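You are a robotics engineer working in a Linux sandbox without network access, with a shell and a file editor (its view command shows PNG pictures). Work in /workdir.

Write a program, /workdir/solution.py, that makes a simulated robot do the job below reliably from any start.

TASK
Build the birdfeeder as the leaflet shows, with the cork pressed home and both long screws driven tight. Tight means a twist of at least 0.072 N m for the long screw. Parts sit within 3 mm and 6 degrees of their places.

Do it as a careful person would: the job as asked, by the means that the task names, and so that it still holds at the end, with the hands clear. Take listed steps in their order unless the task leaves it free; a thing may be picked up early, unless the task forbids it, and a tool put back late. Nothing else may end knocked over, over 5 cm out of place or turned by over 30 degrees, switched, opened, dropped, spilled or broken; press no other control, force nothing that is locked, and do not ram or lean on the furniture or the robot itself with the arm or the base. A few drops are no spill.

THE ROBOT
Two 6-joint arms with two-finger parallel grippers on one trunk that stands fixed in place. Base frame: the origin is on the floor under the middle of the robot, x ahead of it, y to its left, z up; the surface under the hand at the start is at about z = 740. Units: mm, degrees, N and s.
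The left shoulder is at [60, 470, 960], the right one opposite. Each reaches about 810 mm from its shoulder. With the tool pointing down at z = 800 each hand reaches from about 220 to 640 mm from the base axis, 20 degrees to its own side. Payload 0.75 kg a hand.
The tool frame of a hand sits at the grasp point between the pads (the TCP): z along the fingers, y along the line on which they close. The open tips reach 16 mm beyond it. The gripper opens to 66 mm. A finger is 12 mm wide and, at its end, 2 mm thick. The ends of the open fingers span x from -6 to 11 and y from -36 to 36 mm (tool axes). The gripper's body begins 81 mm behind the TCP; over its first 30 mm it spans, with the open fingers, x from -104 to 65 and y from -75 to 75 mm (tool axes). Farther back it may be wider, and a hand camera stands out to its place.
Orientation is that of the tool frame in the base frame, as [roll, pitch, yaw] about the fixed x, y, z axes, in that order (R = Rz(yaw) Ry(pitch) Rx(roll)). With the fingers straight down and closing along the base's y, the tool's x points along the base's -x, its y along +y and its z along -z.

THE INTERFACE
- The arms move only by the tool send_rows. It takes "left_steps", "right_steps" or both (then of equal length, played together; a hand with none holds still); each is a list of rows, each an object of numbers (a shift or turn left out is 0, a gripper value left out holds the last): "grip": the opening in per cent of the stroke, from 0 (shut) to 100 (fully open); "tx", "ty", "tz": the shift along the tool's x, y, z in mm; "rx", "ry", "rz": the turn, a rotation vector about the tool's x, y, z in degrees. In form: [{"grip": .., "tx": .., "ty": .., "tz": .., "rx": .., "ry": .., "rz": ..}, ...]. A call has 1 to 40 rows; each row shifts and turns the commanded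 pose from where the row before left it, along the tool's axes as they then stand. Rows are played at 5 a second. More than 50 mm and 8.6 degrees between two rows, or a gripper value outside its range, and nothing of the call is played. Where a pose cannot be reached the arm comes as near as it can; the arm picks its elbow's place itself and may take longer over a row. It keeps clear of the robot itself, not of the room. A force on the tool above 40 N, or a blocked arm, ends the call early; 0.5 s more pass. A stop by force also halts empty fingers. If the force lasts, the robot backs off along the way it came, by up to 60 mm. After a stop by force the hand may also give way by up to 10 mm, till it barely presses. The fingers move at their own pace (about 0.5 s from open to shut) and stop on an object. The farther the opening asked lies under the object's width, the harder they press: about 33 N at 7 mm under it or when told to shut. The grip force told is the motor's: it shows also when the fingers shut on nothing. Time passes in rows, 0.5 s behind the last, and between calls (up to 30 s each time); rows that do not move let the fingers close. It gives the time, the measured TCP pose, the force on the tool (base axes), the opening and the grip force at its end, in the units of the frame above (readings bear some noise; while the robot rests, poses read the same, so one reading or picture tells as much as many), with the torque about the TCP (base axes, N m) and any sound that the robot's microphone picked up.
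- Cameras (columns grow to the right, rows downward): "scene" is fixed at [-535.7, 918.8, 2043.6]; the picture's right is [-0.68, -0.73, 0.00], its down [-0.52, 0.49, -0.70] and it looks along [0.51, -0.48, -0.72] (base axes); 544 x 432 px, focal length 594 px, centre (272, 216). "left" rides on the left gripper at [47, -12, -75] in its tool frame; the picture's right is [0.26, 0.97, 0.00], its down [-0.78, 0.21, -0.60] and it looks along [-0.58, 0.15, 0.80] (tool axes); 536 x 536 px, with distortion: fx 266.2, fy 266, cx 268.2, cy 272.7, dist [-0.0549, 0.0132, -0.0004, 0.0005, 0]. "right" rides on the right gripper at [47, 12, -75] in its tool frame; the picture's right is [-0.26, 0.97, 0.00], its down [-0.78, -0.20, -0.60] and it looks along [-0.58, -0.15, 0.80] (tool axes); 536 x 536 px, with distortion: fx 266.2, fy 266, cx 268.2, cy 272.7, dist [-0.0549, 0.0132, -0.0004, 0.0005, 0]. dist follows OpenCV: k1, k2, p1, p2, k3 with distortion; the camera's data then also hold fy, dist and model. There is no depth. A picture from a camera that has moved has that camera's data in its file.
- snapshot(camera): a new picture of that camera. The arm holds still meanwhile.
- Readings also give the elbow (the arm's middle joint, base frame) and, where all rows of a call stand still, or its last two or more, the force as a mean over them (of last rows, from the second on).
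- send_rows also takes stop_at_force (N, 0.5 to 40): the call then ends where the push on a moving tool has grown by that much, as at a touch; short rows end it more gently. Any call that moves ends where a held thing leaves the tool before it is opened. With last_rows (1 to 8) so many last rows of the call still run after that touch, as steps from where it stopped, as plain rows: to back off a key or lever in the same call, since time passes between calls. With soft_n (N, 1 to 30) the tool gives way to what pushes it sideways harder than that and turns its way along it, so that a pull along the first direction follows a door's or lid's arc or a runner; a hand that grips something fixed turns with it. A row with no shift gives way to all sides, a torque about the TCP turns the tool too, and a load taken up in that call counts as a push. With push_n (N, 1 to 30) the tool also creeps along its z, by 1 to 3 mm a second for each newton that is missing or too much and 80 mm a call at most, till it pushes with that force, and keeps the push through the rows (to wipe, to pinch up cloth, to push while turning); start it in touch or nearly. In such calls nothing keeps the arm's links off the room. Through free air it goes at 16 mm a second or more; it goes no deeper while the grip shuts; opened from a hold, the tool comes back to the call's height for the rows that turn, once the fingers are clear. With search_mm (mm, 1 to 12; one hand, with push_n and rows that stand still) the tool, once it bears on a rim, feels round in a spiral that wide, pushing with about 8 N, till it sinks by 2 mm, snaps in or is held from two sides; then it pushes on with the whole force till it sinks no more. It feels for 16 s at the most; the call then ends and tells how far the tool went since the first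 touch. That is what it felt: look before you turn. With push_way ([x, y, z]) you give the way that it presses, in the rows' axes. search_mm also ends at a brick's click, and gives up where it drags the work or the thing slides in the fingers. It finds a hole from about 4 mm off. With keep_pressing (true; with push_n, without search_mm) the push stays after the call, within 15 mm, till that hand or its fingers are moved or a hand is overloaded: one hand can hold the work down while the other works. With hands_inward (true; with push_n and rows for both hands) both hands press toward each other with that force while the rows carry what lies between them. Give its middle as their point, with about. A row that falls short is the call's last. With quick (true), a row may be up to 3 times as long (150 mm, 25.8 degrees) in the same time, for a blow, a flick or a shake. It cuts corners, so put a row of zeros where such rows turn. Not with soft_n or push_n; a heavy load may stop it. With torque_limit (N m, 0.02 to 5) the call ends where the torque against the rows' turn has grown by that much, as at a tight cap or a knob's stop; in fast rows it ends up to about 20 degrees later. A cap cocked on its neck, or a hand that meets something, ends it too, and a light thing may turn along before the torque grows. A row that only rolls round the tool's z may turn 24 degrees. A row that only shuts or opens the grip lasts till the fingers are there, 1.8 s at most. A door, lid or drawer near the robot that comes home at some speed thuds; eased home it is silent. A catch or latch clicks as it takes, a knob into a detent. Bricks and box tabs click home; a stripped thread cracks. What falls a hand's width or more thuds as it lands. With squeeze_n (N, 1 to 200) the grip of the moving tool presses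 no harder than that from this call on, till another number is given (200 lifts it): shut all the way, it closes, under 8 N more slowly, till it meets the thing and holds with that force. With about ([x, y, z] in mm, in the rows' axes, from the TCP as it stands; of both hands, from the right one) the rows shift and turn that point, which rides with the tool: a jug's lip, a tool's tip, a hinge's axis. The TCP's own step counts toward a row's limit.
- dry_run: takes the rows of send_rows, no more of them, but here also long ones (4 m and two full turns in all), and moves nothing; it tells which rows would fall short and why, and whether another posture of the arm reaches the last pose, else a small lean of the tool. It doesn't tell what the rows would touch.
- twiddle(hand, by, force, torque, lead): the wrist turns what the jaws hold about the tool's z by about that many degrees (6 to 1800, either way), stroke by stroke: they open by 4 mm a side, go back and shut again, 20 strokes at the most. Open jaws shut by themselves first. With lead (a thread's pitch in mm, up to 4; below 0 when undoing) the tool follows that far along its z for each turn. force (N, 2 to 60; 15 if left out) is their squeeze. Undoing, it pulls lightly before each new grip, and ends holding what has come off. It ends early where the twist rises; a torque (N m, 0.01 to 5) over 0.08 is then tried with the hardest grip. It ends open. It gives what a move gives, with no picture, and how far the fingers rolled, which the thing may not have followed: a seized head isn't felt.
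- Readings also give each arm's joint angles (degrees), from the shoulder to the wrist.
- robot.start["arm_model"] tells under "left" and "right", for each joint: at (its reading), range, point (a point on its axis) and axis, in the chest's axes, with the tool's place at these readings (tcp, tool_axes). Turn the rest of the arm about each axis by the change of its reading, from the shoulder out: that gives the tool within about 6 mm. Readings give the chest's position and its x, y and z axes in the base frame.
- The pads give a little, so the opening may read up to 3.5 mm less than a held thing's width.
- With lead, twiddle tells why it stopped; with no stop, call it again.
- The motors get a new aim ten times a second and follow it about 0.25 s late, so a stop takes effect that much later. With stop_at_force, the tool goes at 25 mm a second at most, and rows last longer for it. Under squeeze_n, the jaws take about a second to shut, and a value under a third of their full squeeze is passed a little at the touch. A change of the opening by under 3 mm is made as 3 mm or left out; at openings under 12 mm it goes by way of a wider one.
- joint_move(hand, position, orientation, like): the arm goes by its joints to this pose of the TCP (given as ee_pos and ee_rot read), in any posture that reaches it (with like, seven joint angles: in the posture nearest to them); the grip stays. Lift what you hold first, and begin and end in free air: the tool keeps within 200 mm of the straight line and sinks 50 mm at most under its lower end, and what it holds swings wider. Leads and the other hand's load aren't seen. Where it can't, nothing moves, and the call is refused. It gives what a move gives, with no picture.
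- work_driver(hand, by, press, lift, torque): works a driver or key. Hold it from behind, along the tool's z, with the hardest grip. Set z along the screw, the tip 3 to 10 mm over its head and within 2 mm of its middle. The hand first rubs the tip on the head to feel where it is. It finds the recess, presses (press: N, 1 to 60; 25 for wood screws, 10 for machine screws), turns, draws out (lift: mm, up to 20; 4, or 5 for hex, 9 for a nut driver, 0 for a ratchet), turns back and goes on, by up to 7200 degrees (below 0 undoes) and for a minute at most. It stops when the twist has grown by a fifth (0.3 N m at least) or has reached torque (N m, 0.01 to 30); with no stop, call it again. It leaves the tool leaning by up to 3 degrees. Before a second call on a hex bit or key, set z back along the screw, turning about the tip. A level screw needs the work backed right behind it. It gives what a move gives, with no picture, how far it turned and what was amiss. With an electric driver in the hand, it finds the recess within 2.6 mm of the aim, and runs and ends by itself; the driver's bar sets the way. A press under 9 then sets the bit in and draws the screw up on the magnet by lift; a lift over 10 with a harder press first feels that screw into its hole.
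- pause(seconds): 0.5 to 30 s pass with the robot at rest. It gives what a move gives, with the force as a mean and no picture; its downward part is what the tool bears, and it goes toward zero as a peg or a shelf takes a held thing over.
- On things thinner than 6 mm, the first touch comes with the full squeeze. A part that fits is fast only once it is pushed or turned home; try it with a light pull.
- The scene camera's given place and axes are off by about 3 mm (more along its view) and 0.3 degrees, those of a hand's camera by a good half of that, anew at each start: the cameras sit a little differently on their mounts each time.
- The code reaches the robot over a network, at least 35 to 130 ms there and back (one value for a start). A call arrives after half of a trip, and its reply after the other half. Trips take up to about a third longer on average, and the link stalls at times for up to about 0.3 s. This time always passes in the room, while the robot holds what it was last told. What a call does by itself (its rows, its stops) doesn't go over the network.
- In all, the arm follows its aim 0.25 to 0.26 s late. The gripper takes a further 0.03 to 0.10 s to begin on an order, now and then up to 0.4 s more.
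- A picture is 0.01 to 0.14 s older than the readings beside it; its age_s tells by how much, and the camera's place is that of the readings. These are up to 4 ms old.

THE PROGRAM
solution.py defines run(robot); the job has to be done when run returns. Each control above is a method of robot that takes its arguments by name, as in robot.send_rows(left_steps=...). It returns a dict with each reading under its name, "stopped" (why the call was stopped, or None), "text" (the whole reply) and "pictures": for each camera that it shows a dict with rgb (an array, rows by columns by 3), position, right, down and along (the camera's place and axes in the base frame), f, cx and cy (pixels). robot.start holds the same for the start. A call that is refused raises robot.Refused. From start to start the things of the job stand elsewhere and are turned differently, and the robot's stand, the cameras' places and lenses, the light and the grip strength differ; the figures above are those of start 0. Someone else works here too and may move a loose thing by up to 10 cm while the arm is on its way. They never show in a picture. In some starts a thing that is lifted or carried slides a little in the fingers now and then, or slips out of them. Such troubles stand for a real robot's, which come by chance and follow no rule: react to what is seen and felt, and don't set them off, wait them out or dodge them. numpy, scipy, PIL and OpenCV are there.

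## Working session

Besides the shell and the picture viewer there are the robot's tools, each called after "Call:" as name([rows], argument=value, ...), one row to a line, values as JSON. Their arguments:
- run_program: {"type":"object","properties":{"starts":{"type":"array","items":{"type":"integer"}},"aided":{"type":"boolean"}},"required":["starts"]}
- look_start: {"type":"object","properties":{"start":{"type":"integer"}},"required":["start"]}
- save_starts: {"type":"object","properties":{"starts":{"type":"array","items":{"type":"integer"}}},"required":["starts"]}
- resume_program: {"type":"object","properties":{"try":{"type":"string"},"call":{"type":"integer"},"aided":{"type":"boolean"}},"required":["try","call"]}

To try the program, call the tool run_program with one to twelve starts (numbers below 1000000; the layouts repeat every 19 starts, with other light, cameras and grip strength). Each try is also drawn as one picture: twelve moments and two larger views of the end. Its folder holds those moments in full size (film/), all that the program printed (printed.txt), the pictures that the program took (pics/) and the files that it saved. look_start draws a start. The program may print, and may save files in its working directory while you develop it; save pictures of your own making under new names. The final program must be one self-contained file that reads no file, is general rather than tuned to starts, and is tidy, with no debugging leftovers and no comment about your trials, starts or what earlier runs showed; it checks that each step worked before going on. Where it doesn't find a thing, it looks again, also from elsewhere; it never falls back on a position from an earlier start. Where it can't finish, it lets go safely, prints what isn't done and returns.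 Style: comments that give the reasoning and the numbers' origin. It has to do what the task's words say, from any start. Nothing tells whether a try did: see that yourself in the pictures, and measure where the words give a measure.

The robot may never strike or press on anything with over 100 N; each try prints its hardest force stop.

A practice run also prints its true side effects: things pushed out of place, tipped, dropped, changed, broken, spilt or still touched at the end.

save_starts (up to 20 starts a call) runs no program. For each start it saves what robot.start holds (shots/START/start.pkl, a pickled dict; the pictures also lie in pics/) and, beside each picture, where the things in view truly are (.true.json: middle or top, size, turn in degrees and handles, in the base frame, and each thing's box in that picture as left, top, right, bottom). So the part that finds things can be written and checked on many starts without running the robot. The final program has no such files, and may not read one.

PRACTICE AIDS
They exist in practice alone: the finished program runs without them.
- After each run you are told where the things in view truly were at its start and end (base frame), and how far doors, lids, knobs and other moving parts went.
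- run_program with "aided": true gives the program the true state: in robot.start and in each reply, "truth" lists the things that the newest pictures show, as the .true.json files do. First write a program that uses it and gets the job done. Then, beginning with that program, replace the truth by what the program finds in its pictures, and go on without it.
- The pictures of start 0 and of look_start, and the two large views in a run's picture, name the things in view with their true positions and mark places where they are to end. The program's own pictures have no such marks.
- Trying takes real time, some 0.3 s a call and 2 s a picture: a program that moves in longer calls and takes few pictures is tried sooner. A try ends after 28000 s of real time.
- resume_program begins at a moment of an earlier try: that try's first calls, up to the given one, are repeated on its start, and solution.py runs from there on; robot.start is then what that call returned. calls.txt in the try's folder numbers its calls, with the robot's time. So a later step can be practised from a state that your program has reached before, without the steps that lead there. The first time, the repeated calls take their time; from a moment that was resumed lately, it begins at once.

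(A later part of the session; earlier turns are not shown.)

View /workdir/runs/055_start161/film.png

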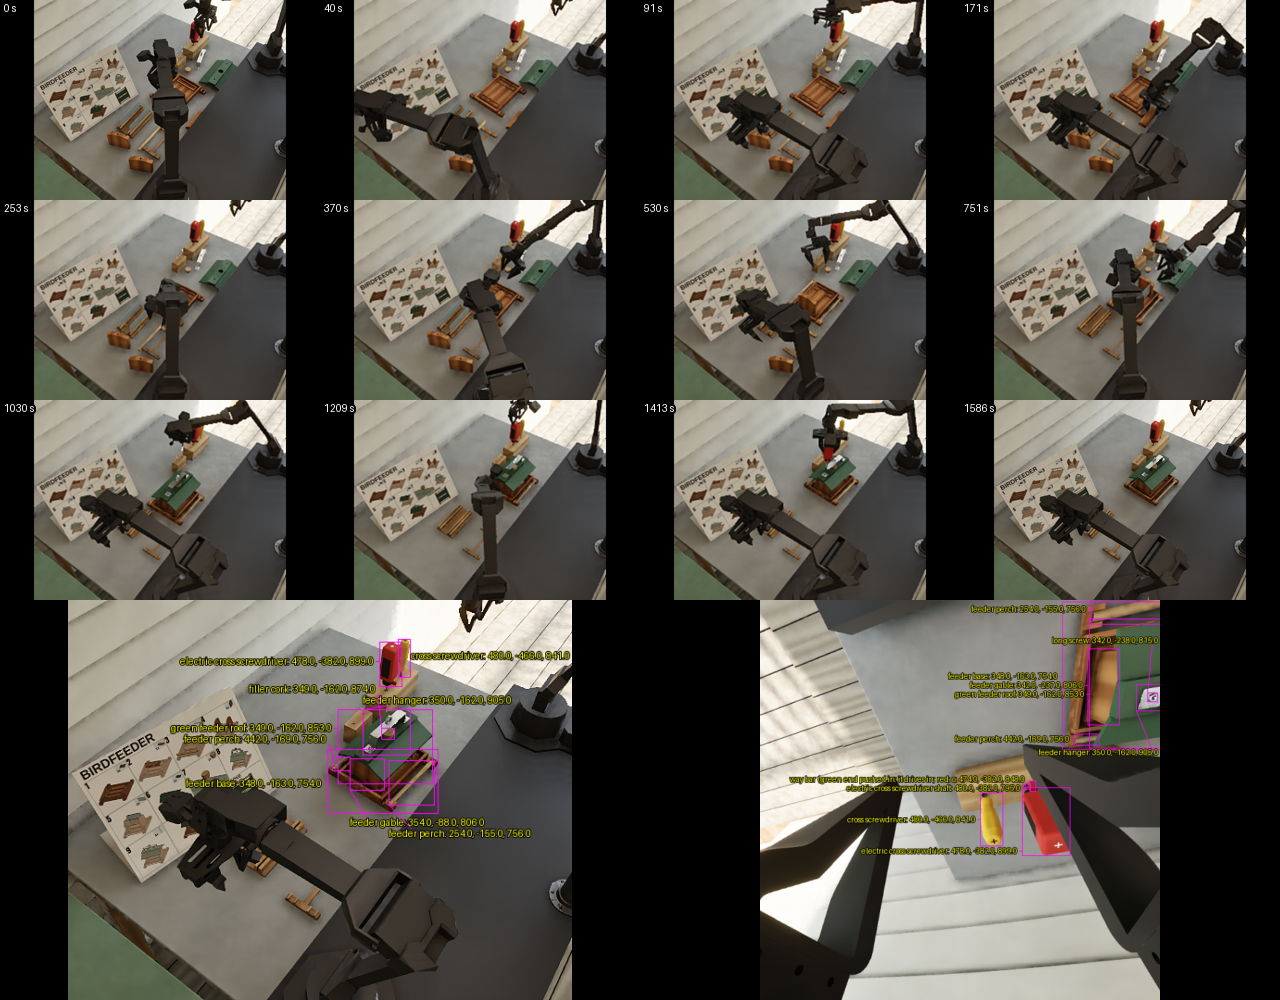

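```bash
cd /workdir && sed -n '417,500p' runs/055_start161/notes.txt | grep -v "see .. \(base\|roof\|hanger\) \|see . \(base\|roof\|hanger\) " | cut -c1-130 | head -70; sed -n '515,664p' runs/055_start161/notes.txt | grep -v "see .. \(base\|roof\|hanger\) \|see . \(base\|roof\|hanger\) " | cut -c1-170
```

```text
390 1004 ===== the screw
390 1004 plan screw right cost 0.81 grasp [ 61.6 -0. 169.1]  goal [345.1 66.8 756. ] -91.65 58
392 1009   see r screw block  223 [-0.22 2.68 0.07 -0.01 0.  -0.31]
392 1009   see r screw  117 [ 0.07 -0.14 -0.38 0.11 0.14 0.03]
394 1013   see r screw block  177 [ 0.05 -0.12 0.43 -0.01 0.02 0. ]
394 1013   see r screw  169 [-0.  -0.01 -0.09 -0.04 0.02 0.01]
394 1013   settle [-1.6  0.83 -0.69]
396 1017   settle [-0.07 0.77 0.86]
397 1018 grip screw 3.40 [ 0.08 -0.15 -1.16 -0.25 -0.14 0.16]
403 1050 watch left 0 []
404 1050   see r screw  193 [ 3.32 -0.1 -0.04 -0.02 -1.78 0.02]
404 1050   off [ 4.6 -2.8 139.5 -0.1 -2.2  0.7] sd [5.67 0.89 0.65 0.48 3.01 1.04]
405 1055   go 124.90 [ 0.75 -0.48 -1.47 -0.03 -0.01 -0.07]
406 1055   see r screw  188 [ 2.58 -0.4 -0.03 -0.18 -1.39 0.05]
406 1055   off [ 4.3 -1.5 123.  -0.4 -1.7  0.2] sd [6.49 1.  0.71 0.55 3.45 1.25]
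407 1058   go 124.90 [ 0.31 -0.26 0.49 0.02 0.04 0.12]
407 1058   holes [-0.78 0.46] [0.31 0.19]
408 1061   go 114.40 [-0.37 -0.61 -1.59 -0.2 -0.05 0.19]
410 1064   go 104.50 [-1.15 1.  -0.5  0.  0.08 0.12]
411 1064   see r screw  155 [ 1.69 -0.23 -0.02 -0.09 -0.92 0.02]
411 1064   off [ 1.2  0.5 103.6 -0.1 -1.  0.2] sd [7.25 1.13 0.76 0.62 3.87 1.43]
412 1067   go 104.50 [-0.02 -0.75 0.31 -0.03 -0.03 0.13]
413 1070   go 94.00 [-0.24 0.04 0.62 -0.1 -0.02 -0.04]
414 1073   go 76.31 [ 1.07 -0.39 -0.71 -0.02 -0.39 0.23]
415 1076   go 58.00 [ 1.94 -1.28 -1.26 -0.17 -0.27 0. ]
420 1083   see r screw  0 [0. 0. 0. 0. 0. 0.]
420 1083 watch left 17 [1.06 1.14 1.19]
420 1083 watch right 7 [0.86 1.03 1.29]
422 1090   see r screw  20 [ 0.06 -0.02 -0.46 0.09 0.24 -0. ]
422 1090 seated? screw [0.06 0.02 1.46] [ 0.06 -0.02 -1.46 0.09 0.24 -0. ]
422 1090 ===== the screw
422 1090 plan screw right cost 0.84 grasp [ 31.3 -31.3 86. ]  goal [341.3 -83.1 755.9] 178.40 58
424 1096   see r screw block MOVED 195 > 249 [ 1.01 -3.79 -0.52 -0.05 -0.08 0.37]
424 1096   see r screw  122 [ 0.05 0.12 -0.54 -0.22 0.17 -0.03]
426 1100   see r screw block  294 [ 0.12 0.46 0.21 -0.05 -0.01 0.04]
426 1100   see r screw  196 [ 0.03 -0.03 -0.08 0.01 0.02 -0.01]
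426 1100   settle [-1.03 1.32 -0.15]
427 1103   settle [-0.83 1.58 0.24]
428 1104 grip screw 3.10 [ 0.17 1.6 -0.69 0.13 -0.32 -0.11]
432 1122 watch left 0 []
433 1122   see r screw  195 [ 0.21 1.17 -0.02 0.65 -0.08 0.05]
433 1122   off [ -0.6  1.8 141.6  0.8 -0.2 -0. ] sd [0.27 0.49 0.62 0.4 0.17 1. ]
434 1126   go 124.90 [ 0.31 0.47 -0.73 0.14 -0.04 -0.09]
435 1126   see r screw  214 [ 0.04 0.22 0.  0.13 -0.  -0.01]
435 1126   off [ 0.2  1. 123.7  0.4 -0.1  0.1] sd [0.25 0.52 0.68 0.43 0.16 1.22]
435 1126   holes [-0.64 -0.49] [0.32 0.64]
436 1130   go 114.40 [-0.06 0.6 -1.01 0.35 -0.09 0.04]
437 1132   go 104.50 [-0.97 -1.08 0.42 -0.09 0.12 0.23]
438 1132   see r screw  167 [ 0.1  0.22 0.  0.12 -0.04 0. ]
438 1132   off [ -0.9 -0.5 104.4  0.2 -0.  0.3] sd [0.82 5.33 0.74 2.86 0.45 1.41]
439 1136   go 94.00 [-0.16 -0.58 0.31 -0.08 0.09 -0.02]
440 1138   go 76.16 [ 0.02 0.47 -1.95 0.2 -0.12 -0.2 ]
441 1141   go 58.00 [ 0.4  0.15 -0.92 0.16 -0.02 0.26]
446 1148   see r screw  29 [ 0.05 -0.04 0.67 0.16 0.16 -0. ]
446 1148 seated? screw [0.04 0.04 0.36] [ 0.04 -0.04 -0.35 0.16 0.16 0. ]
446 1148 seated? screw [0.04 0.04 0.36] [ 0.04 -0.04 -0.35 0.16 0.16 0. ]
446 1148 ===== pushing the feeder
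457 1189   see r screw  31 [-0.01 0.01 -0.67 0.05 -0.02 0. ]
457 1189 head [ 0.03 0.  -1.98 0.1  0.16 -0. ] [0.3 0.31 0.71 0.38 0.23 0.14]
457 1189 watch left 1 [7.84]
457 1189 watch right 34 [1.09 1.12 1.13]
460 1194   see r screw MOVED 0 > 33 [-0.  0.05 -3.4 -0.23 -0.04 0. ]
460 1194 head [ 0.03 0.01 -3.63 -0.04 0.12 0. ] [0.42 0.42 1.57 0.27 0.47 0.17]
460 1194 ===== driving a screw
460 1194 plan driver right cost 1.27 grasp [ 0.  0. -90.]  goal [ 337.8 -235.5 884.7] 90.00 0.00
463 1205   see r driver block  196 [ 0.61 -6.18 -0.38 0.02 -0.03 0.07]
463 1205   see r driver  78 [ 0.03 1.02 -0.05 -1.44 0.5  0.08]
465 1209   see r driver block  231 [ 0.15 0.11 0.03 -0.  0.  -0.04]
465 1209   see r driver MOVED 102 > 141 [ 0.5  2.18 0.63 0.62 -0.01 -0.25]
465 1209   settle [-0.13 1.36 -2.34]
466 1216   settle [-0.62 0.18 -1.31]
467 1217 grip driver 41.70 [-0.81 -0.11 1.19 -0.05 -0.17 -0.14]
469 1222   see r driver MOVED 103 > 136 [ 1.18 0.5 -0.69 0.47 -0.6 -0.35]
470 1227 watch left 0 []
471 1227   see r screw  0 [0. 0. 0. 0. 0. 0.]
471 1227   see r driver  138 [-0.22 -0.2  0.29 -0.07 0.07 0.12]
471 1227   off [ 1.6 -0.1 20.9 -0.1 0.4 -0.2] sd [1.35 1.5 1.82 0.56 0.52 0.78]
472 1231   go 5 [ 0.63 -0.54 -0.81 0.01 0.04 -0.04]
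473 1231   see r screw  0 [0. 0. 0. 0. 0. 0.]
473 1231   see r driver  135 [-0.23 -0.08 0.12 -0.03 0.08 0.08]
473 1231   off [ 0.76 -0.09 4.08 -0.14 0.3  0.01] sd [1.14 1.28 1.55 0.48 0.44 0.68]
474 1234   go -3 [-0.61 -0.64 1.55 -0.13 -0.08 -0. ]
475 1236 drive 0 None [-0.01, 0.21, 0.07] [4.6, 3.1, 8.4] 6.36 [-0.49 -0.49 -3.02 -0.94 -0.77 -0.02]
476 1239 drive 0 None [0.1, 0.07, 0.09] [5.0, 3.0, 7.1] 8.14 [-0.68 -0.91 -4.8 -1.24 -0.97 -0.03]
477 1242 drive 0 None [-0.3, -0.18, 0.31] [5.8, 5.5, 8.1] 10.03 [-0.25 -0.46 -6.69 -1.64 -0.97 0.45]
478 1244 heard click
478 1244 drive 0 None [-0.22, -0.09, 0.35] [4.2, 4.3, 11.3] 10.15 [-1.49 -0.01 -6.81 -1.74 -0.68 0.84]
479 1246 ===== driving a screw
479 1246 plan driver right cost 0.21 grasp [ 0.  0. -90.]  goal [341.1 -85.9 886. ] 90.00 0.00
483 1262 watch left 0 []
484 1262   see r screw  0 [0. 0. 0. 0. 0. 0.]
484 1262   see r driver MOVED 126 > 168 [-0.64 -1.08 -0.2 -0.4  0.24 0.2 ]
484 1262   off [-2.41 1.58 18.46 -0.17 0.94 0.23] sd [1.73 2.01 2.16 0.76 0.67 1. ]
485 1266   go 5 [-0.63 -0.45 -2.71 0.19 0.23 0.08]
486 1268   go 5 [-2.65 0.44 -0.89 0.29 0.53 -0.11]
487 1270   go 5 [ 1.63 -0.68 -0.72 -0.12 -0.06 0.09]
488 1270   see r screw  0 [0. 0. 0. 0. 0. 0.]
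488 1270   see r driver  167 [-0.09 0.01 0.04 -0.  0.03 -0.04]
488 1270   off [ 2.32 -0.66 4.06 -0.26 0.15 0.08] sd [1.32 1.55 1.73 0.58 0.5 0.83]
489 1273   go 4 [ 0.29 1.16 -0.27 0.08 0.08 0.14]
490 1275   go 4 [-1.45 0.78 0.73 0.08 0.28 0.04]
491 1277   go 4 [-0.96 0.57 0.83 0.08 0.17 0.15]
492 1279   go -3 [ 0.9 -1.09 0.81 -0.12 -0.02 -0.1 ]
493 1282 drive 0 None [-0.09, 0.03, 0.03] [7.0, 9.3, 9.6] 10.79 [-0.46 0.08 -8.66 -0.93 -1.12 0.02]
494 1285 drive 0 None [-0.05, 0.07, 0.07] [5.2, 7.3, 9.6] 10.58 [-1.  -0.05 -8.45 -1.13 -1.21 0.02]
495 1289 drive 1 None [-0.07, 0.14, 0.0] [4.3, 5.2, 14.7] 10.49 [-1.11 0.03 -8.36 -1.74 -2.  -0.09]
496 1290 watch left 1 [12.97]
497 1290   see l screw  0 [0. 0. 0. 0. 0. 0.]
497 1290 ===== driving a screw
497 1290 plan driver right cost 0.16 grasp [ 0.  0. -90.]  goal [341.3 -85.6 885.4] 90.00 0.00
499 1293 watch left 0 []
500 1293   see r screw  0 [0. 0. 0. 0. 0. 0.]
500 1293   see r driver  167 [-0.09 -0.02 0.04 -0.  0.03 0.06]
500 1293   off [-0.5 -0.8 21.4 -0.2 0.4 0. ] sd [1.13 1.32 1.5 0.49 0.43 0.72]
501 1298   go 5 [-1.53 -0.95 -2.06 0.2  0.62 0. ]
502 1300   go 5 [ 0.3 -1.5 -0.48 -0.01 0.23 -0.19]
503 1303   go 5 [-2.1  1.26 1.14 0.19 0.32 0.01]
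504 1303   see r screw  0 [0. 0. 0. 0. 0. 0.]
504 1303   see r driver  170 [-0.03 0.  0.04 0.  0.01 0.04]
504 1303   off [-1.54 1.46 5.66 0.1  0.52 0.04] sd [1.01 1.17 1.34 0.43 0.38 0.64]
505 1305   go 4 [ 0.98 -1.48 1.48 -0.22 -0.18 0.05]
506 1307   go 4 [-2.04 0.65 0.59 0.09 0.32 0.04]
507 1309   go 4 [-1.38 -0.12 1.18 -0.01 0.22 0.04]
508 1312   go -3 [ 1.16 -0.66 -1.23 -0.02 -0.08 -0.11]
509 1315 drive 0 None [-0.09, 0.08, 0.12] [7.4, 9.0, 8.9] 10.53 [ 0.58 -0.26 -7.81 -0.93 -1.07 -0.07]
510 1318 drive 0 None [-0.07, 0.1, 0.13] [6.8, 8.6, 9.9] 10.71 [ 0.6 -0.4 -7.99 -1.13 -1.26 -0.08]
511 1322 drive 1 None [0.02, -0.05, 0.11] [3.2, 4.5, 12.0] 10.44 [ 1.17 0.78 -7.72 -1.75 -1.94 -0.18]
512 1323 watch left 1 [12.97]
513 1323   see l screw  0 [0. 0. 0. 0. 0. 0.]
513 1323 ===== driving a screw
513 1323 plan driver right cost 0.15 grasp [ 0.  0. -90.]  goal [341.4 -85.7 885.4] 90.00 0.00
515 1326 watch left 0 []
516 1326   see r screw  0 [0. 0. 0. 0. 0. 0.]
516 1326   see r driver  171 [-0.04 -0.02 0.04 -0.01 0.01 0.05]
516 1326   off [ 0.13 1.68 18.01 0.08 0.49 0.08] sd [0.92 1.07 1.22 0.39 0.34 0.59]
517 1330   go 5 [ 0.03 0.46 -0.77 -0.03 0.14 -0.01]
518 1330   see r screw  0 [0. 0. 0. 0. 0. 0.]
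518 1330   see r driver  175 [ 0.  0.01 0.01 0.  -0.  0.02]
518 1330   off [ 0.8  0.99 3.93 -0.07 0.29 0.07] sd [0.85 0.99 1.13 0.36 0.31 0.54]
519 1333   go 4 [-0.38 0.36 2.25 -0.03 0.14 0.02]
520 1336   go -3 [ 1.45 -0.06 -0.17 -0.02 0.04 0.06]
521 1338 drive 0 None [-0.14, 0.01, 0.03] [7.1, 9.9, 8.4] 10.44 [ 0.13 1.02 -7.72 -0.84 -1.15 -0.01]
522 1341 drive 0 None [-0.1, -0.01, 0.06] [6.3, 7.7, 9.0] 10.82 [-0.43 1.36 -8.1 -0.94 -1.35 -0.01]
523 1345 drive 1 None [-0.07, 0.09, 0.03] [3.4, 5.4, 13.9] 10.64 [-1.03 1.04 -7.91 -1.56 -2.03 -0.22]
524 1346 watch left 1 [12.97]
525 1346   see l screw  0 [0. 0. 0. 0. 0. 0.]
525 1346 ===== driving a screw
525 1346 plan driver right cost 0.15 grasp [ 0.  0. -90.]  goal [341.4 -85.6 885.4] 90.00 0.00
527 1350 watch left 0 []
528 1350   see r screw  0 [0. 0. 0. 0. 0. 0.]
528 1350   see r driver  170 [-0.02 -0.01 0.02 -0.  0.01 0.03]
528 1350   off [ 1.76 0.37 19.71 0.07 0.36 -0.04] sd [0.8 0.92 1.06 0.33 0.29 0.51]
529 1355   go 5 [-0.19 -0.09 -0.91 0.08 0.35 -0.05]
530 1355   see r screw  0 [0. 0. 0. 0. 0. 0.]
530 1355   see r driver  174 [-0.  0.01 0.  0.  0.  0.01]
530 1355   off [ 0.33 0.31 3.91 0.03 0.51 -0.05] sd [0.75 0.87 1.  0.31 0.28 0.48]
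531 1358   go -3 [-0.02 -0.94 -2.21 -0.01 0.35 -0.11]
532 1361 drive 0 None [-0.34, -0.12, 0.06] [1.6, 1.6, 1.2] 10.79 [-8.96 -4.38 -8.06 -1.12 -0.14 -0.59]
533 1362 watch left 3 [ 9.  9.02 12.97]
534 1362   see l screw  0 [0. 0. 0. 0. 0. 0.]
534 1362 ===== driving a screw
```

```bash
cd /workdir && python dev/tr.py 055_start161 415 520 "long screw,hanger" | cut -c1-200 | head -40
```

```text
415 send  go 58.00 [ 1.94 -1.28 -1.26 -0.17 -0.27 0. ] || lon(-73 -2 138 y-3 t0) han(-0 0 165 y0 t0)
416 send  || lon(-75 -1 139 y-3 t1) han(-0 0 165 y0 t0)
417 send  || lon(-75 -1 80 y-3 t0) han(-0 0 165 y0 t0)
422 snap seated? screw [0.06 0.02 1.46] [ 0.06 -0.02 -1.46 0.09 0.24 -0. ]; ===== the screw; plan screw right cost 0.84 grasp [ 31.3 -31.3 86. ] goal [341.3 -83.1 755.9] 178.40 58 
424 snap  see r screw block MOVED 195 > 249 [ 1.01 -3.79 -0.52 -0.05 -0.08 0.37] 
428 send grip screw 3.10 [ 0.17 1.6 -0.69 0.13 -0.32 -0.11] 
431 send  || lon(77 2 241 y89 t1) lon(-75 -1 80 y-3 t0) han(-0 0 165 y0 t0)
432 send  || lon(77 1 224 y89 t1) lon(-75 -1 80 y-3 t0) han(-0 0 165 y0 t0)
433 snap  off [ -0.6 1.8 141.6 0.8 -0.2 -0. ] sd [0.27 0.49 0.62 0.4 0.17 1. ] 
434 send  go 124.90 [ 0.31 0.47 -0.73 0.14 -0.04 -0.09] || lon(77 -0 206 y89 t0) lon(-75 -1 80 y-3 t0) han(-0 0 165 y0 t0)
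435 snap  off [ 0.2 1. 123.7 0.4 -0.1 0.1] sd [0.25 0.52 0.68 0.43 0.16 1.22];  holes [-0.64 -0.49] [0.32 0.64] 
436 send  go 114.40 [-0.06 0.6 -1.01 0.35 -0.09 0.04] || lon(76 -0 195 y89 t0) lon(-75 -1 80 y-3 t0) han(-0 0 165 y0 t0)
437 send  go 104.50 [-0.97 -1.08 0.42 -0.09 0.12 0.23] || lon(75 1 187 y89 t0) lon(-75 -1 80 y-3 t0) han(-0 0 165 y0 t0)
438 snap  off [ -0.9 -0.5 104.4 0.2 -0. 0.3] sd [0.82 5.33 0.74 2.86 0.45 1.41] 
439 send  go 94.00 [-0.16 -0.58 0.31 -0.08 0.09 -0.02] || lon(75 1 176 y89 t0) lon(-75 -1 80 y-3 t0) han(-0 0 165 y1 t0)
440 send  go 76.16 [ 0.02 0.47 -1.95 0.2 -0.12 -0.2 ] || lon(76 1 156 y89 t0) lon(-75 -1 80 y-3 t0) han(-0 0 165 y1 t0)
441 send  go 58.00 [ 0.4 0.15 -0.92 0.16 -0.02 0.26] || lon(76 -0 139 y89 t0) lon(-75 -1 80 y-3 t0) han(-0 0 165 y1 t0)
442 send  || lon(75 1 140 y89 t1) lon(-75 -1 80 y-3 t0) han(-0 0 165 y1 t0)
443 send  || lon(75 -0 80 y89 t0) lon(-75 -1 80 y-3 t0) han(-0 0 165 y1 t0)
446 snap seated? screw [0.04 0.04 0.36] [ 0.04 -0.04 -0.35 0.16 0.16 0. ]; seated? screw [0.04 0.04 0.36] [ 0.04 -0.04 -0.35 0.16 0.16 0. ]; ===== pushing the feeder; touch left 2 
448 snap  slide base 296 132 [-0. -6.] 
450 snap  slide base 150 62 [-0. -6.] 
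452 send  || lon(75 1 80 y89 t0) lon(-75 -1 80 y-3 t0) han(-1 1 165 y0 t0)
453 send  || lon(75 -1 80 y88 t0) lon(-75 1 80 y-4 t0) han(-1 1 165 y-1 t0)
455 snap  slide base 241 96 [0. 6.]; pushed [ 339.9 -160.4 739.9] 88.61 
457 snap  see r roof MOVED 409 > 705 [ 0.59 -0.84 -0.36 -0.01 0.09 -0.71]; head [ 0.03 0. -1.98 0.1 0.16 -0. ] [0.3 0.31 0.71 0.38 0.23 0.14] 
460 snap  see r screw MOVED 0 > 33 [-0. 0.05 -3.4 -0.23 -0.04 0. ]; head [ 0.03 0.01 -3.63 -0.04 0.12 0. ] [0.42 0.42 1.57 0.27 0.47 0.17]; ===== driving a screw; plan driver righ 
465 snap  see r driver MOVED 102 > 141 [ 0.5 2.18 0.63 0.62 -0.01 -0.25] 
467 send grip driver 41.70 [-0.81 -0.11 1.19 -0.05 -0.17 -0.14] 
469 snap  see r driver MOVED 103 > 136 [ 1.18 0.5 -0.69 0.47 -0.6 -0.35] 
471 snap  see r hanger MOVED 242 > 476 [-1.37 1.09 -0.11 -0.04 -0.02 -0.62];  off [ 1.6 -0.1 20.9 -0.1 0.4 -0.2] sd [1.35 1.5 1.82 0.56 0.52 0.78] 
472 send  go 5 [ 0.63 -0.54 -0.81 0.01 0.04 -0.04] 
473 snap  off [ 0.76 -0.09 4.08 -0.14 0.3 0.01] sd [1.14 1.28 1.55 0.48 0.44 0.68] 
474 send  go -3 [-0.61 -0.64 1.55 -0.13 -0.08 -0. ] 
475 send drive 0 None [-0.01, 0.21, 0.07] [4.6, 3.1, 8.4] 6.36 [-0.49 -0.49 -3.02 -0.94 -0.77 -0.02] || lon(75 -1 78 y-45 t0) lon(-75 1 80 y-4 t0) han(-1 1 165 y-1 t0)
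476 send drive 0 None [0.1, 0.07, 0.09] [5.0, 3.0, 7.1] 8.14 [-0.68 -0.91 -4.8 -1.24 -0.97 -0.03] || lon(75 -1 76 y4 t0) lon(-75 1 80 y-4 t0) han(-1 1 165 y-1 t0)
477 send drive 0 None [-0.3, -0.18, 0.31] [5.8, 5.5, 8.1] 10.03 [-0.25 -0.46 -6.69 -1.64 -0.97 0.45] || lon(75 -1 75 y89 t0) lon(-75 1 80 y-4 t0) han(-1 1 165 y-1 t0)
478 send heard click; drive 0 None [-0.22, -0.09, 0.35] [4.2, 4.3, 11.3] 10.15 [-1.49 -0.01 -6.81 -1.74 -0.68 0.84] || lon(75 0 75 y39 t0) lon(-75 1 80 y-3 t0) han(-1 2 165 y0 t0)
479 send ===== driving a screw; plan driver right cost 0.21 grasp [ 0. 0. -90.] goal [341.1 -85.9 886. ] 90.00 0.00 || lon(75 -1 75 y38 t0) lon(-75 1 80 y-4 t0) han(-1 2 165 y-1 t0)
480 join  || lon(75 -1 75 y38 t0) lon(-75 1 80 y-4 t0) han(-1 1 165 y-1 t0)
```

```bash
cd /workdir && python dev/tr.py 055_start161 480 635 "long screw,hanger,electric cross screwdriver shaft" all | grep "drive \|off" | cut -c1-230 | head -40; python dev/ov.py 055_start161 457,460,484,488 370 both
```

```text
493 send drive 0 None [-0.09, 0.03, 0.03] [7.0, 9.3, 9.6] 10.79 [-0.46 0.08 -8.66 -0.93 -1.12 0.02] || lon(75 -1 75 y38 t0) lon(-75 1 80 y-4 t0) han(-1 2 165 y-1 t0)
494 send drive 0 None [-0.05, 0.07, 0.07] [5.2, 7.3, 9.6] 10.58 [-1. -0.05 -8.45 -1.13 -1.21 0.02] 
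495 send drive 1 None [-0.07, 0.14, 0.0] [4.3, 5.2, 14.7] 10.49 [-1.11 0.03 -8.36 -1.74 -2. -0.09] 
509 send drive 0 None [-0.09, 0.08, 0.12] [7.4, 9.0, 8.9] 10.53 [ 0.58 -0.26 -7.81 -0.93 -1.07 -0.07] || lon(75 -1 75 y38 t0) lon(-75 1 80 y-39 t0) han(-1 2 165 y-1 t0)
510 send drive 0 None [-0.07, 0.1, 0.13] [6.8, 8.6, 9.9] 10.71 [ 0.6 -0.4 -7.99 -1.13 -1.26 -0.08] 
511 send drive 1 None [0.02, -0.05, 0.11] [3.2, 4.5, 12.0] 10.44 [ 1.17 0.78 -7.72 -1.75 -1.94 -0.18] 
521 send drive 0 None [-0.14, 0.01, 0.03] [7.1, 9.9, 8.4] 10.44 [ 0.13 1.02 -7.72 -0.84 -1.15 -0.01] 
522 send drive 0 None [-0.1, -0.01, 0.06] [6.3, 7.7, 9.0] 10.82 [-0.43 1.36 -8.1 -0.94 -1.35 -0.01] 
523 send drive 1 None [-0.07, 0.09, 0.03] [3.4, 5.4, 13.9] 10.64 [-1.03 1.04 -7.91 -1.56 -2.03 -0.22] 
532 send drive 0 None [-0.34, -0.12, 0.06] [1.6, 1.6, 1.2] 10.79 [-8.96 -4.38 -8.06 -1.12 -0.14 -0.59] || lon(75 -1 75 y38 t0) lon(-75 1 79 y-62 t0) han(-1 2 165 y-1 t0)
544 send drive 0 None [-0.07, 0.08, -0.02] [7.4, 10.0, 8.8] 10.78 [-1.11 0.87 -8.06 -0.81 -1. -0.03] 
545 send drive 0 None [-0.09, 0.06, 0.02] [7.0, 8.7, 10.5] 10.77 [-0.98 0.63 -8.05 -1.01 -1.2 -0.04] 
546 send drive 1 None [-0.06, 0.08, 0.05] [3.9, 5.6, 12.9] 10.81 [-1.57 0.96 -8.08 -1.42 -1.9 0.01] 
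560 send drive 0 None [-0.12, 0.1, 0.03] [6.8, 8.6, 9.6] 10.63 [-1.09 -0.15 -7.91 0.45 -1.26 -0.15] 
561 send drive 0 None [-0.13, 0.07, 0.0] [5.6, 7.0, 8.5] 10.63 [-0.92 -0.13 -7.91 0.55 -1.46 -0.17] 
562 send drive 1 None [-0.02, 0.03, 0.12] [2.5, 2.5, 9.7] 10.84 [-1.89 -0.23 -8.11 0.84 -2.17 -0.05] 
575 send drive 0 None [-0.07, 0.07, -0.04] [6.4, 8.4, 9.8] 10.72 [-0.9 -0.32 -8. 0.51 -1.25 0.04] 
576 send drive 0 None [-0.08, 0.11, -0.03] [4.8, 8.4, 9.1] 10.63 [-0.96 -0.35 -7.9 0.61 -1.55 0.11] 
577 send drive 1 None [0.04, -0.04, 0.18] [1.5, 1.3, 8.2] 10.52 [-2.05 -0.48 -7.8 0.91 -1.96 0.06] || lon(75 -1 75 y38 t0) lon(-75 1 79 y-60 t0) han(-1 2 165 y-1 t0)
586 send drive 0 None [-0.35, 0.18, 0.14] [6.1, 6.8, 9.0] 9.37 [-2.93 -2.08 -6.65 0.09 -0.73 -0.01] || lon(75 -1 75 y38 t0) lon(-75 1 78 y-4 t0) han(-1 2 165 y-1 t0)
587 send drive 0 None [0.02, 0.15, 0.11] [2.5, 5.5, 9.5] 10.52 [-0.93 2.27 -7.8 0.68 -1.64 0.19] || lon(75 -1 75 y39 t0) lon(-75 1 78 y-63 t0) han(-1 2 165 y-1 t0)
588 send drive 0 None [0.08, 0.06, 0.06] [0.1, 0.2, 6.6] 10.62 [-1.97 1.83 -7.9 0.78 -1.84 0.16] 
589 send drive 1 None [0.03, 0.04, 0.09] [-3.0, -3.7, 8.7] 10.72 [-2.43 1.46 -7.99 0.97 -2.34 0.2 ] 
603 send drive 0 None [0.1, -0.04, 0.01] [7.9, 10.6, 8.5] 10.85 [-0.17 0.18 -8.13 0.46 -1.38 -0.01] || lon(75 -1 75 y39 t0) lon(-75 1 78 y-72 t0) han(-1 2 165 y-1 t0)
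604 send drive 0 None [0.06, 0.14, 0.03] [4.6, 8.5, 8.6] 10.65 [-0.59 0.19 -7.93 0.56 -1.58 -0.04] || lon(75 -1 75 y39 t0) lon(-75 1 78 y-69 t0) han(-1 2 165 y-1 t0)
605 send drive 1 None [0.0, -0.09, 0.09] [-0.9, -0.6, 9.9] 10.75 [-2.78 -0.82 -8.03 0.66 -2.08 0.09] || lon(75 -1 75 y39 t0) lon(-75 1 78 y-67 t0) han(-1 2 165 y-1 t0)
614 send drive 0 None [-0.14, 0.08, -0.06] [6.4, 9.2, 9.8] 10.70 [-1.32 -0.14 -7.98 0.54 -1.23 -0.18] 
615 send drive 0 None [-0.03, 0.04, -0.03] [4.3, 5.4, 7.5] 10.62 [-1.16 0.01 -7.9 0.64 -1.53 -0.22] 
616 send drive 1 None [0.07, -0.04, 0.12] [-0.8, -2.0, 7.0] 10.81 [-2.34 -0.61 -8.09 0.95 -2.13 0.1 ] || lon(75 -1 75 y39 t0) lon(-75 1 78 y-66 t0) han(-1 2 165 y-1 t0)
622 snap  see r driver block MOVED 158 > 261 [ 0.07 -1.37 -0.95 0.04 -0.09 0.01];  see r driver 130 [ 0.09 0.1 -0. 0.04 -0.03 0.03];  off [ 0.5 2.5 84.3 0.1 0.3 0. ] sd [0.4 0.83  
624 snap  see r driver block 261 [ 0.14 -0.3 -0.27 0.01 -0.03 -0.01];  see r driver 140 [ 0.03 0.05 -0. 0.02 -0.01 0.02];  off [ 0.7 0.8 66.4 -0. 0.2 0.2] sd [0.35 0.75 0.31 0.36  
```

View /workdir/tmp/a.png

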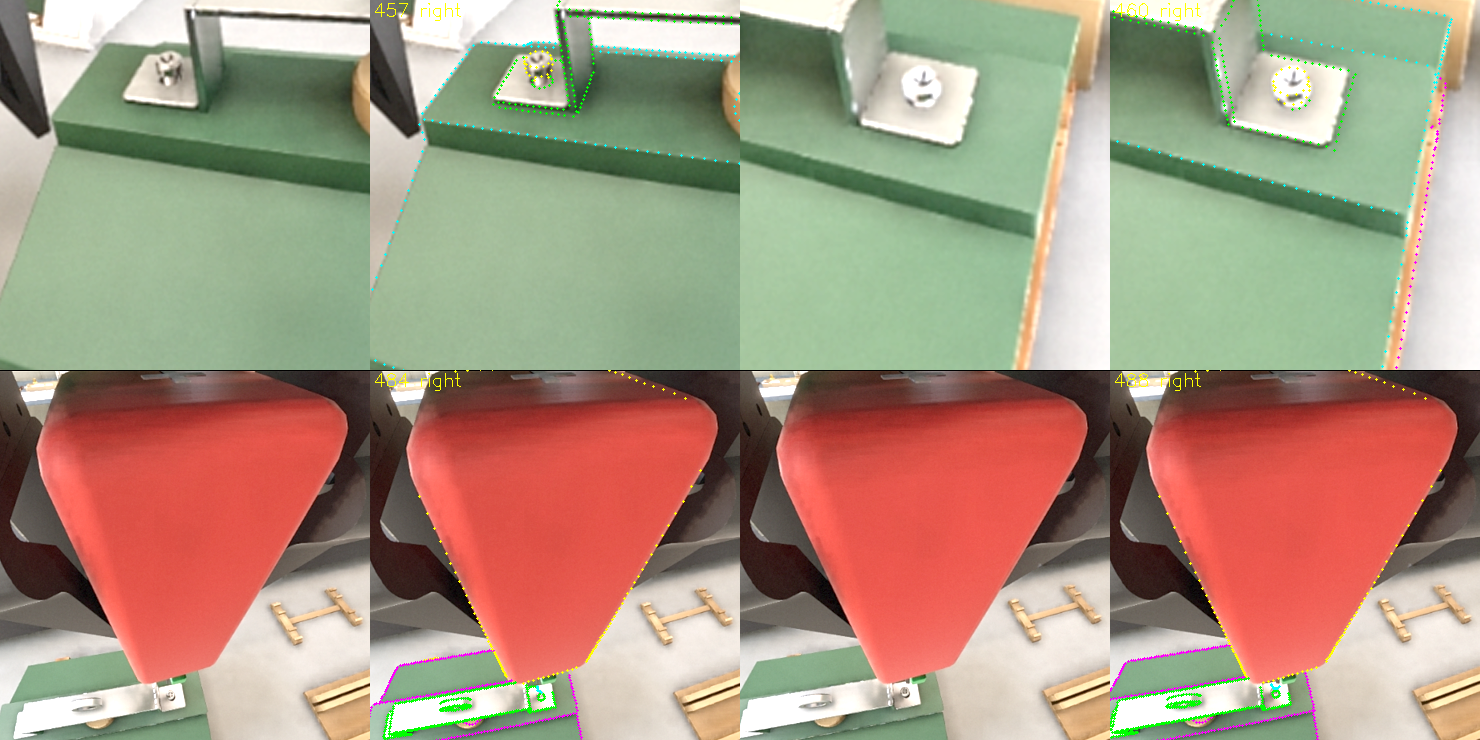

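```bash
cd /workdir && for r in runs/054_start* runs/055_start*; do echo -n "$r: "; awk '/===== /{s=$0; sub(/.*===== /,"",s)} /watch (left|right) 0 /{c[s]++} END{for(k in c) printf "%s=%d; ", k, c[k]; print ""}' $r/notes.txt; done; sed -n '/^def watch_points/,$p' src/k_plan.py; sed -n '/def visit/,/^    def [a-z_]*(self.*XXX/p' src/h_bench.py | head -60
```

```text
runs/054_start141: 
runs/054_start142: the hanger=1; the screw=2; the roof=1; the cork=1; 
runs/054_start143: 
runs/054_start144: 
runs/054_start145: 
runs/054_start146: 
runs/054_start147: 
runs/054_start148: 
runs/054_start149: 
runs/054_start150: 
runs/054_start151: 
runs/054_start152: 
runs/055_start153: 
runs/055_start154: 
runs/055_start155: 
runs/055_start156: 
runs/055_start157: 
runs/055_start158: 
runs/055_start159: 
runs/055_start160: 
runs/055_start161: putting the driver away=1; the hanger=1; the screw=2; the roof=1; driving a screw=11; the cork=1; 
runs/055_start162: 
runs/055_start163: 
runs/055_start164: 
def watch_points(bench, watcher, thing, T, anchor, postures=None):
    """(The doubt in mm that it leaves, joint angles), best first, for each place from which a hand's camera
    shows a thing at the pose T against the anchor that it goes into. If the other hand holds the thing,
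    that one will take up the postures, and its own picture counts too."""
    hand = bench.other(watcher)
    space = bench.space(watcher, postures=postures)
    tool = T @ inv(thing.T) if postures else hand.pose()
    others = [(t.shape, t.pose()) for t in bench.things
              if t is not thing and t is not anchor and np.linalg.norm((t.pose() - T)[:2, 3]) < 280]
    subjects = [(thing.shape, T), (anchor.shape, anchor.pose())]
    # What counts is the end that goes in. But of a screw in its hole only the head shows, at a known height.
    sunk = thing.kind is SCREW and not postures
    corners = apply(T, thing.shape.corners)
    heights = corners[:, 2] * (-1 if sunk else 1)
    foot = corners[heights < heights.min() + 7]
    moves = np.vstack([np.c_[np.eye(3), -skew(point)] * [[1], [1], [0.5]] for point in foot]) / math.sqrt(len(foot))

    def information(point, gripper):
        back, doubt = inv(point.pose()), 0
        for (shape, at), other in zip(subjects, subjects[::-1]):
            rows = point.visible(shape, back @ at, [(s, back @ To) for s, To in others + gripper + [other]], stride=3)
            weight = np.diag((spread((5, 5, 0.1), 0.01) if sunk and shape is thing.shape else spread(5, 5)) ** -2.0)
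            if len(rows) > 3:
                edges = Edges(point.lens, rows, back @ at, 3 * shape.step)
                # Some 0.4 of the edges in sight are found, and too few make no match.
                weight = weight + edges.J.T @ (edges.weights(0.4)[:, None] * edges.J) * (4 * 0.4 * edges.share.sum() > FEWEST)
            doubt = doubt + adjoint(at) @ np.linalg.inv(weight) @ adjoint(at).T
        return np.linalg.inv(doubt)

    own = information(Viewpoint(hand, postures[0], hand.width), []) if postures else 0
    point, camera = Viewpoint(watcher, watcher.q, OPENING), watcher.camera_on_hand()
    # The picture is freest some 12 degrees above its middle.
    sight = camera[:3, :3] @ (0, -math.sin(12 * DEG), math.cos(12 * DEG))
    candidates = [watcher.q] + [
        watcher.joints_for(pose(foot.mean(0) + 10 * EZ, facing(yaw, pitch)) @ pose(-distance * sight - camera[:3, 3]), margin=8)
        for yaw, pitch, distance in itertools.product(range(0, 360, 30), (15, 33, 50), (145, 175) if sunk else (180, 250, 320))]
    rated = []
    for point.q in candidates:
        if point.q is not None and point.q[4] > 15 and space.room(point.q, OPENING, enough=30) >= (30 if postures else BERTH):
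            doubt = moves @ np.linalg.inv(own + information(point, [(hand.gripper(), tool)])) @ moves.T
            effort = 1 + np.abs(point.q - watcher.q).max() / 1000 + 0.15 * (point.q is not watcher.q)
            rated.append(((math.sqrt(np.trace(doubt)) + 0.15) * effort, point.q))
    note('watch', watcher.name, len(rated), np.sort([r[0] for r in rated])[:3])  # DEV
    return sorted(rated, key=lambda rating: rating[0])
    def visit(self, hand, postures):
        """Takes the empty hand to the first of the postures that has a free way; tells whether one had."""
        for q in postures:
            if q is hand.q:
                return True
            path = self.space(hand).route(hand.q, q, OPENING, tries=10)
            if path is not None:
                hand.follow(path, FAST, OPENING)
                return True
        return False

    def park(self, hand):
        """Takes the hand to its own side, high up."""
        goal = hand.joints_for(pose((290, 470 * hand.side, 1070), facing(0)))
        if np.abs(goal - hand.q).max() > 5:
            self.travel(hand, goal, may_park=False)

    def snap(self, hand):
        picture = self.call('snapshot', camera=hand.name)['pictures'][hand.name]
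        hand.moved_to(hand.solve(given_pose(picture) @ inv(hand.mount)))
        return View(hand, picture, hand.q, hand.width)

    def add(self, kind, T, deviations, parent=None):
        self.things.append(Thing(self.belief, kind, T, deviations, parent))
        return self.things[-1]

    def screens(self, point, thing=None):
        """What may hide the thing from a viewpoint: the other things and the other gripper, in the camera's frame."""
        other, back = self.other(point.arm), inv(point.pose())
        solids = [(t.shape, t.pose()) for t in self.things if t is not thing and not t.missing()] + [(other.gripper(), other.pose())]
        return [(shape, back @ T) for shape, T in solids]

    def match(self, view, thing, guess=None):
        """The thing's fit in the view; None if it does not show there."""
        expected, doubt = self.belief.relative(view, thing)[0], self.belief.doubt(view, thing)
        match = view.match(thing.shape, expected, doubt, self.screens(view, thing), guess, 8 if guess is None else 12)
        return match if match and match.support >= thing.least and match.length >= FEWEST else None

    def absorb(self, views, thing, guess=None):
        """Learns from each view in turn; tells how many pixels of edge then fit in all."""
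        matches = []
        for view in views:
            matches.append(self.match(view, thing, guess))
            if matches[-1]:
                self.belief.learn(view, thing, matches[-1].T, matches[-1].weight, matches[-1].pull)
        matches[:-1] = [match and self.match(view, thing) for view, match in zip(views, matches[:-1])]
        return sum(match.length for match in matches if match)

    def slide(self, views, thing):
        """Long edges go on fitting where a thing has been slid along them. So shifts along its axes are tried, up
        to the 10 cm that someone may move it: edges that show count for a shift, those that are due against it.
        Tells whether one was clearly better, and then has the thing there."""
        sights = [(view, self.belief.relative(view, thing)[0], self.screens(view, thing)) for view in views]

        def merit(shift):
            total = 0.0
            for view, T, screens in sights:
                rows = view.visible(thing.shape, T @ pose(shift), screens, stride=2)
                if len(rows):
                    edges = Edges(view.lens, rows, T @ pose(shift), 2 * thing.shape.step)
```

```bash
cd /workdir && cat src/g_space.py; ls runs/055_start161/ck* | tr '\n' ' '; grep -n "TROUBLE" runs/054_start142/notes.txt | head -3; sed -n 1,60p src/h_bench.py
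```

```text
# ----------------------------------------------------------------------------
# Room to move.
# ----------------------------------------------------------------------------
LINK = 42.0      # an arm's half thickness
BERTH = 22.0     # kept on journeys: the tool trails its aim and cuts corners by some 10 mm


class Space:
    """What one hand has to keep clear of: the table, the stand, solids as (shape, pose), and the other
    arm in some postures. A load is a (shape, pose in the hand)."""

    def __init__(self, hand, solids, other=None, postures=(), furniture=True):
        self.hand, self.solids, self.furniture = hand, list(solids), furniture
        self.bones = np.vstack([other.bones(q) for q in postures]) if postures else np.zeros((0, 3))
        for q in postures:
            self.solids += [(shape, other.pose(q) @ T) for shape, T in [(other.gripper(OPENING), np.eye(4))] + other.load()]
        self.middles = np.array([apply(T, shape.middle) for shape, T in self.solids]).reshape(-1, 3)
        self.radii = np.array([shape.radius for shape, _ in self.solids])

    def gaps(self, q, width, load=(), enough=BERTH):
        """The room to each obstacle, up to enough."""
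        hand = self.hand
        T, gripper, bones = hand.pose(q), hand.gripper(width), hand.bones(q)
        if self.furniture:
            yield gap(STAND, np.eye(4), gripper, hand.aim_for(q), enough + hand.shyness) - hand.shyness
        for shape, at in [(gripper, T)] + [(shape, T @ held) for shape, held in load]:
            if self.furniture:
                yield apply(at, shape.corners)[:, 2].min() - TABLE
                yield gap(STAND, np.eye(4), shape, at, enough) + 4
            for k in np.flatnonzero(np.linalg.norm(self.middles - apply(at, shape.middle), axis=1)
                                    < self.radii + shape.radius + enough):
                yield gap(shape, at, *self.solids[k], enough)
            if len(self.bones):
                yield shape.distance(apply(inv(at), self.bones)).min() - LINK
        apart = np.linalg.norm(self.middles[:, None] - bones, axis=2).min(1, initial=np.inf)
        for k in np.flatnonzero(apart < self.radii + LINK + enough):
            shape, at = self.solids[k]
            yield shape.distance(apply(inv(at), bones)).min() - LINK
        yield np.linalg.norm(self.bones[:, None] - bones, axis=2).min(initial=np.inf) - 2 * LINK

    def room(self, q, width, load=(), enough=BERTH):
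        return min(enough, *self.gaps(q, width, load, enough))

    def crowding(self, q, width, load=(), least=0.5):
        """A cost for every obstacle within 12 mm; infinite where one is closer than `least`."""
        cost = 0.0
        for room in self.gaps(q, width, load, 12.0):
            if room < least:
                return math.inf
            cost += (max(12 - room, 0) / 8) ** 3
        return cost

    def raised(self, q, by):
        """The joints with the tool shifted, and drawn toward the shoulder where it is then out of reach."""
        T = shifted(self.hand.links(q)[0], by)
        wrist = T[:3, 3] - WRIST * T[:3, 2] - self.hand.shoulder
        beyond = np.linalg.norm(wrist[:2]) - math.sqrt(max((REACH - 20) ** 2 - wrist[2] ** 2, 0))
        q_up = self.hand.solve(shifted(T, -max(beyond, 0) * unit(wrist * (1, 1, 0))))
        return np.clip(q + wrap(q_up - q), LOWEST + 5, HIGHEST - 5)

    def route(self, start, goal, width, load=(), tries=60, berth=BERTH):
        """Joint waypoints by way of a point over either end, with the corners cut: as low as gives the full
        berth, which grows from what there is at the ends. Then by points drawn at random; None if all fail."""
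        ends = [self.room(q, width, load) - 1.5 for q in (start, goal)]
        random = np.random.default_rng(0)
        rises = [(a * EZ, b * EZ) for a, b in ((0, 0), (40, 40), (90, 40), (40, 90), (100, 100), (170, 40), (40, 170),
                                               (170, 170), (250, 100), (100, 250), (260, 260))]
        rises += [random.uniform((-1, -1, 0.3), (1, 1, 1.6), (2, 3)) * random.uniform(30, 200, (2, 1)) for _ in range(tries)]
        for first, second in rises:
            corners = np.array([start, self.raised(start, first), self.raised(goal, second), goal])
            path = np.vstack([np.linspace(a, b, 1 + int(np.abs(b - a).max() / 2), endpoint=False)
                              for a, b in zip(corners, corners[1:])] + [goal])
            for _ in range(8):
                path[1:-1] = (path[:-2] + path[1:-1] + path[2:]) / 3
            poses = [self.hand.links(q)[0] for q in path]
            length = np.r_[0, np.cumsum([size_of(inv(a) @ b) for a, b in zip(poses, poses[1:])])]
            need = np.minimum(berth - 0.1, np.minimum(ends[0] + np.maximum(length - 20, 0) / 6,
                                                      ends[1] + np.maximum(length[-1] - length - 20, 0) / 6))
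            if all(room >= need[k] for k in random.permutation(len(path)) for room in self.gaps(path[k], width, load)):
                return path[1:]
        return None
runs/055_start161/ck114.pk runs/055_start161/ck128.pk runs/055_start161/ck171.pk runs/055_start161/ck198.pk runs/055_start161/ck229.pk runs/055_start161/ck260.pk runs/055_start161/ck291.pk runs/055_start161/ck315.pk runs/055_start161/ck338.pk runs/055_start161/ck34.pk runs/055_start161/ck354.pk runs/055_start161/ck390.pk runs/055_start161/ck422.pk runs/055_start161/ck446.pk runs/055_start161/ck45.pk runs/055_start161/ck460.pk runs/055_start161/ck479.pk runs/055_start161/ck497.pk runs/055_start161/ck513.pk runs/055_start161/ck525.pk runs/055_start161/ck534.pk runs/055_start161/ck548.pk runs/055_start161/ck564.pk runs/055_start161/ck579.pk runs/055_start161/ck591.pk runs/055_start161/ck607.pk runs/055_start161/ck618.pk runs/055_start161/ck70.pk runs/055_start161/ck86.pk 118:131  352 TROUBLE the perch the fingers do not get to the perch
608:526 1245 TROUBLE pushing the feeder the base is out of reach
610:526 1245 TROUBLE pushing the feeder the base is out of reach


# ----------------------------------------------------------------------------
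# The bench: both hands and all things found so far.
# ----------------------------------------------------------------------------
# Till the table has been searched, everything up to the height of a standing driver counts as taken,
# and so does the far side, where the leaflet leans.
UNSEEN = [(Shape([box(150, 900, -700, 700, TABLE, TABLE + 230, False)], step=50), np.eye(4)),
          (Shape([box(650, 900, -700, 700, TABLE, TABLE + 270, False)], step=50), np.eye(4))]
FEWEST = 20.0   # pixels of edge; fewer tell nothing


class Bench:
    def __init__(self, robot):
        self.robot, self.belief, self.things, self.unseen = robot, Belief(), [], UNSEEN
        self.left, self.right = self.hands = Hand(self, 'left'), Hand(self, 'right')

    def call(self, control, **arguments):
        try:
            reply = getattr(self.robot, control)(**arguments)
        except self.robot.Refused as refusal:
            raise Trouble(f'{control} was refused: {refusal}') from None
        if reply.get('heard'): note('heard', reply['heard'])  # DEV
        for hand in self.hands:
            if hand.name + '_ee_pos' in reply:
                hand.moved_to(hand.solve(hand.reading(reply)))
                hand.width = reply[hand.name + '_grip_width']
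        return reply

    def other(self, hand):
        return self.right if hand is self.left else self.left

    def of(self, kind):
        return [thing for thing in self.things if thing.kind is kind]

    def solids(self, without=()):
        """The things that are in no hand, but for those named and what rests in them."""
        return self.unseen + [(thing.shape, thing.pose()) for thing in self.things
                              if not thing.missing() and not {*thing.carriers()} & {*without, *self.hands}]

    def space(self, hand, without=(), postures=None):
        """The other arm counts where it stands, unless other postures, or none, are given."""
        other = self.other(hand)
        return Space(hand, self.solids(without), other, [other.q] if postures is None else postures)

    def make_way(self, hand, postures):
        """Parks the other arm if it is near any of the postures."""
        other = self.other(hand)
        space = Space(hand, [], other, [other.q], furniture=False)
        if any(space.room(q, OPENING, hand.load(), 30) < 30 for q in postures if q is not None):
            self.park(other)

    def travel(self, hand, goal, width=None, may_park=True):
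        """Takes the hand to the joint angles; the other arm makes way if it has to. Out of a narrow place
        it goes slowly, and then needs less of a berth."""
        if goal is None:
            raise Trouble(f'the {hand.name} arm cannot reach')
        widest, speed = max(hand.width, width or 0), FAST if hand.held is None else 0.75 * FAST
        for berth in (BERTH, BERTH, 12, 7, 3):
            path = self.space(hand).route(hand.q, goal, widest, hand.load(), berth=berth)
```

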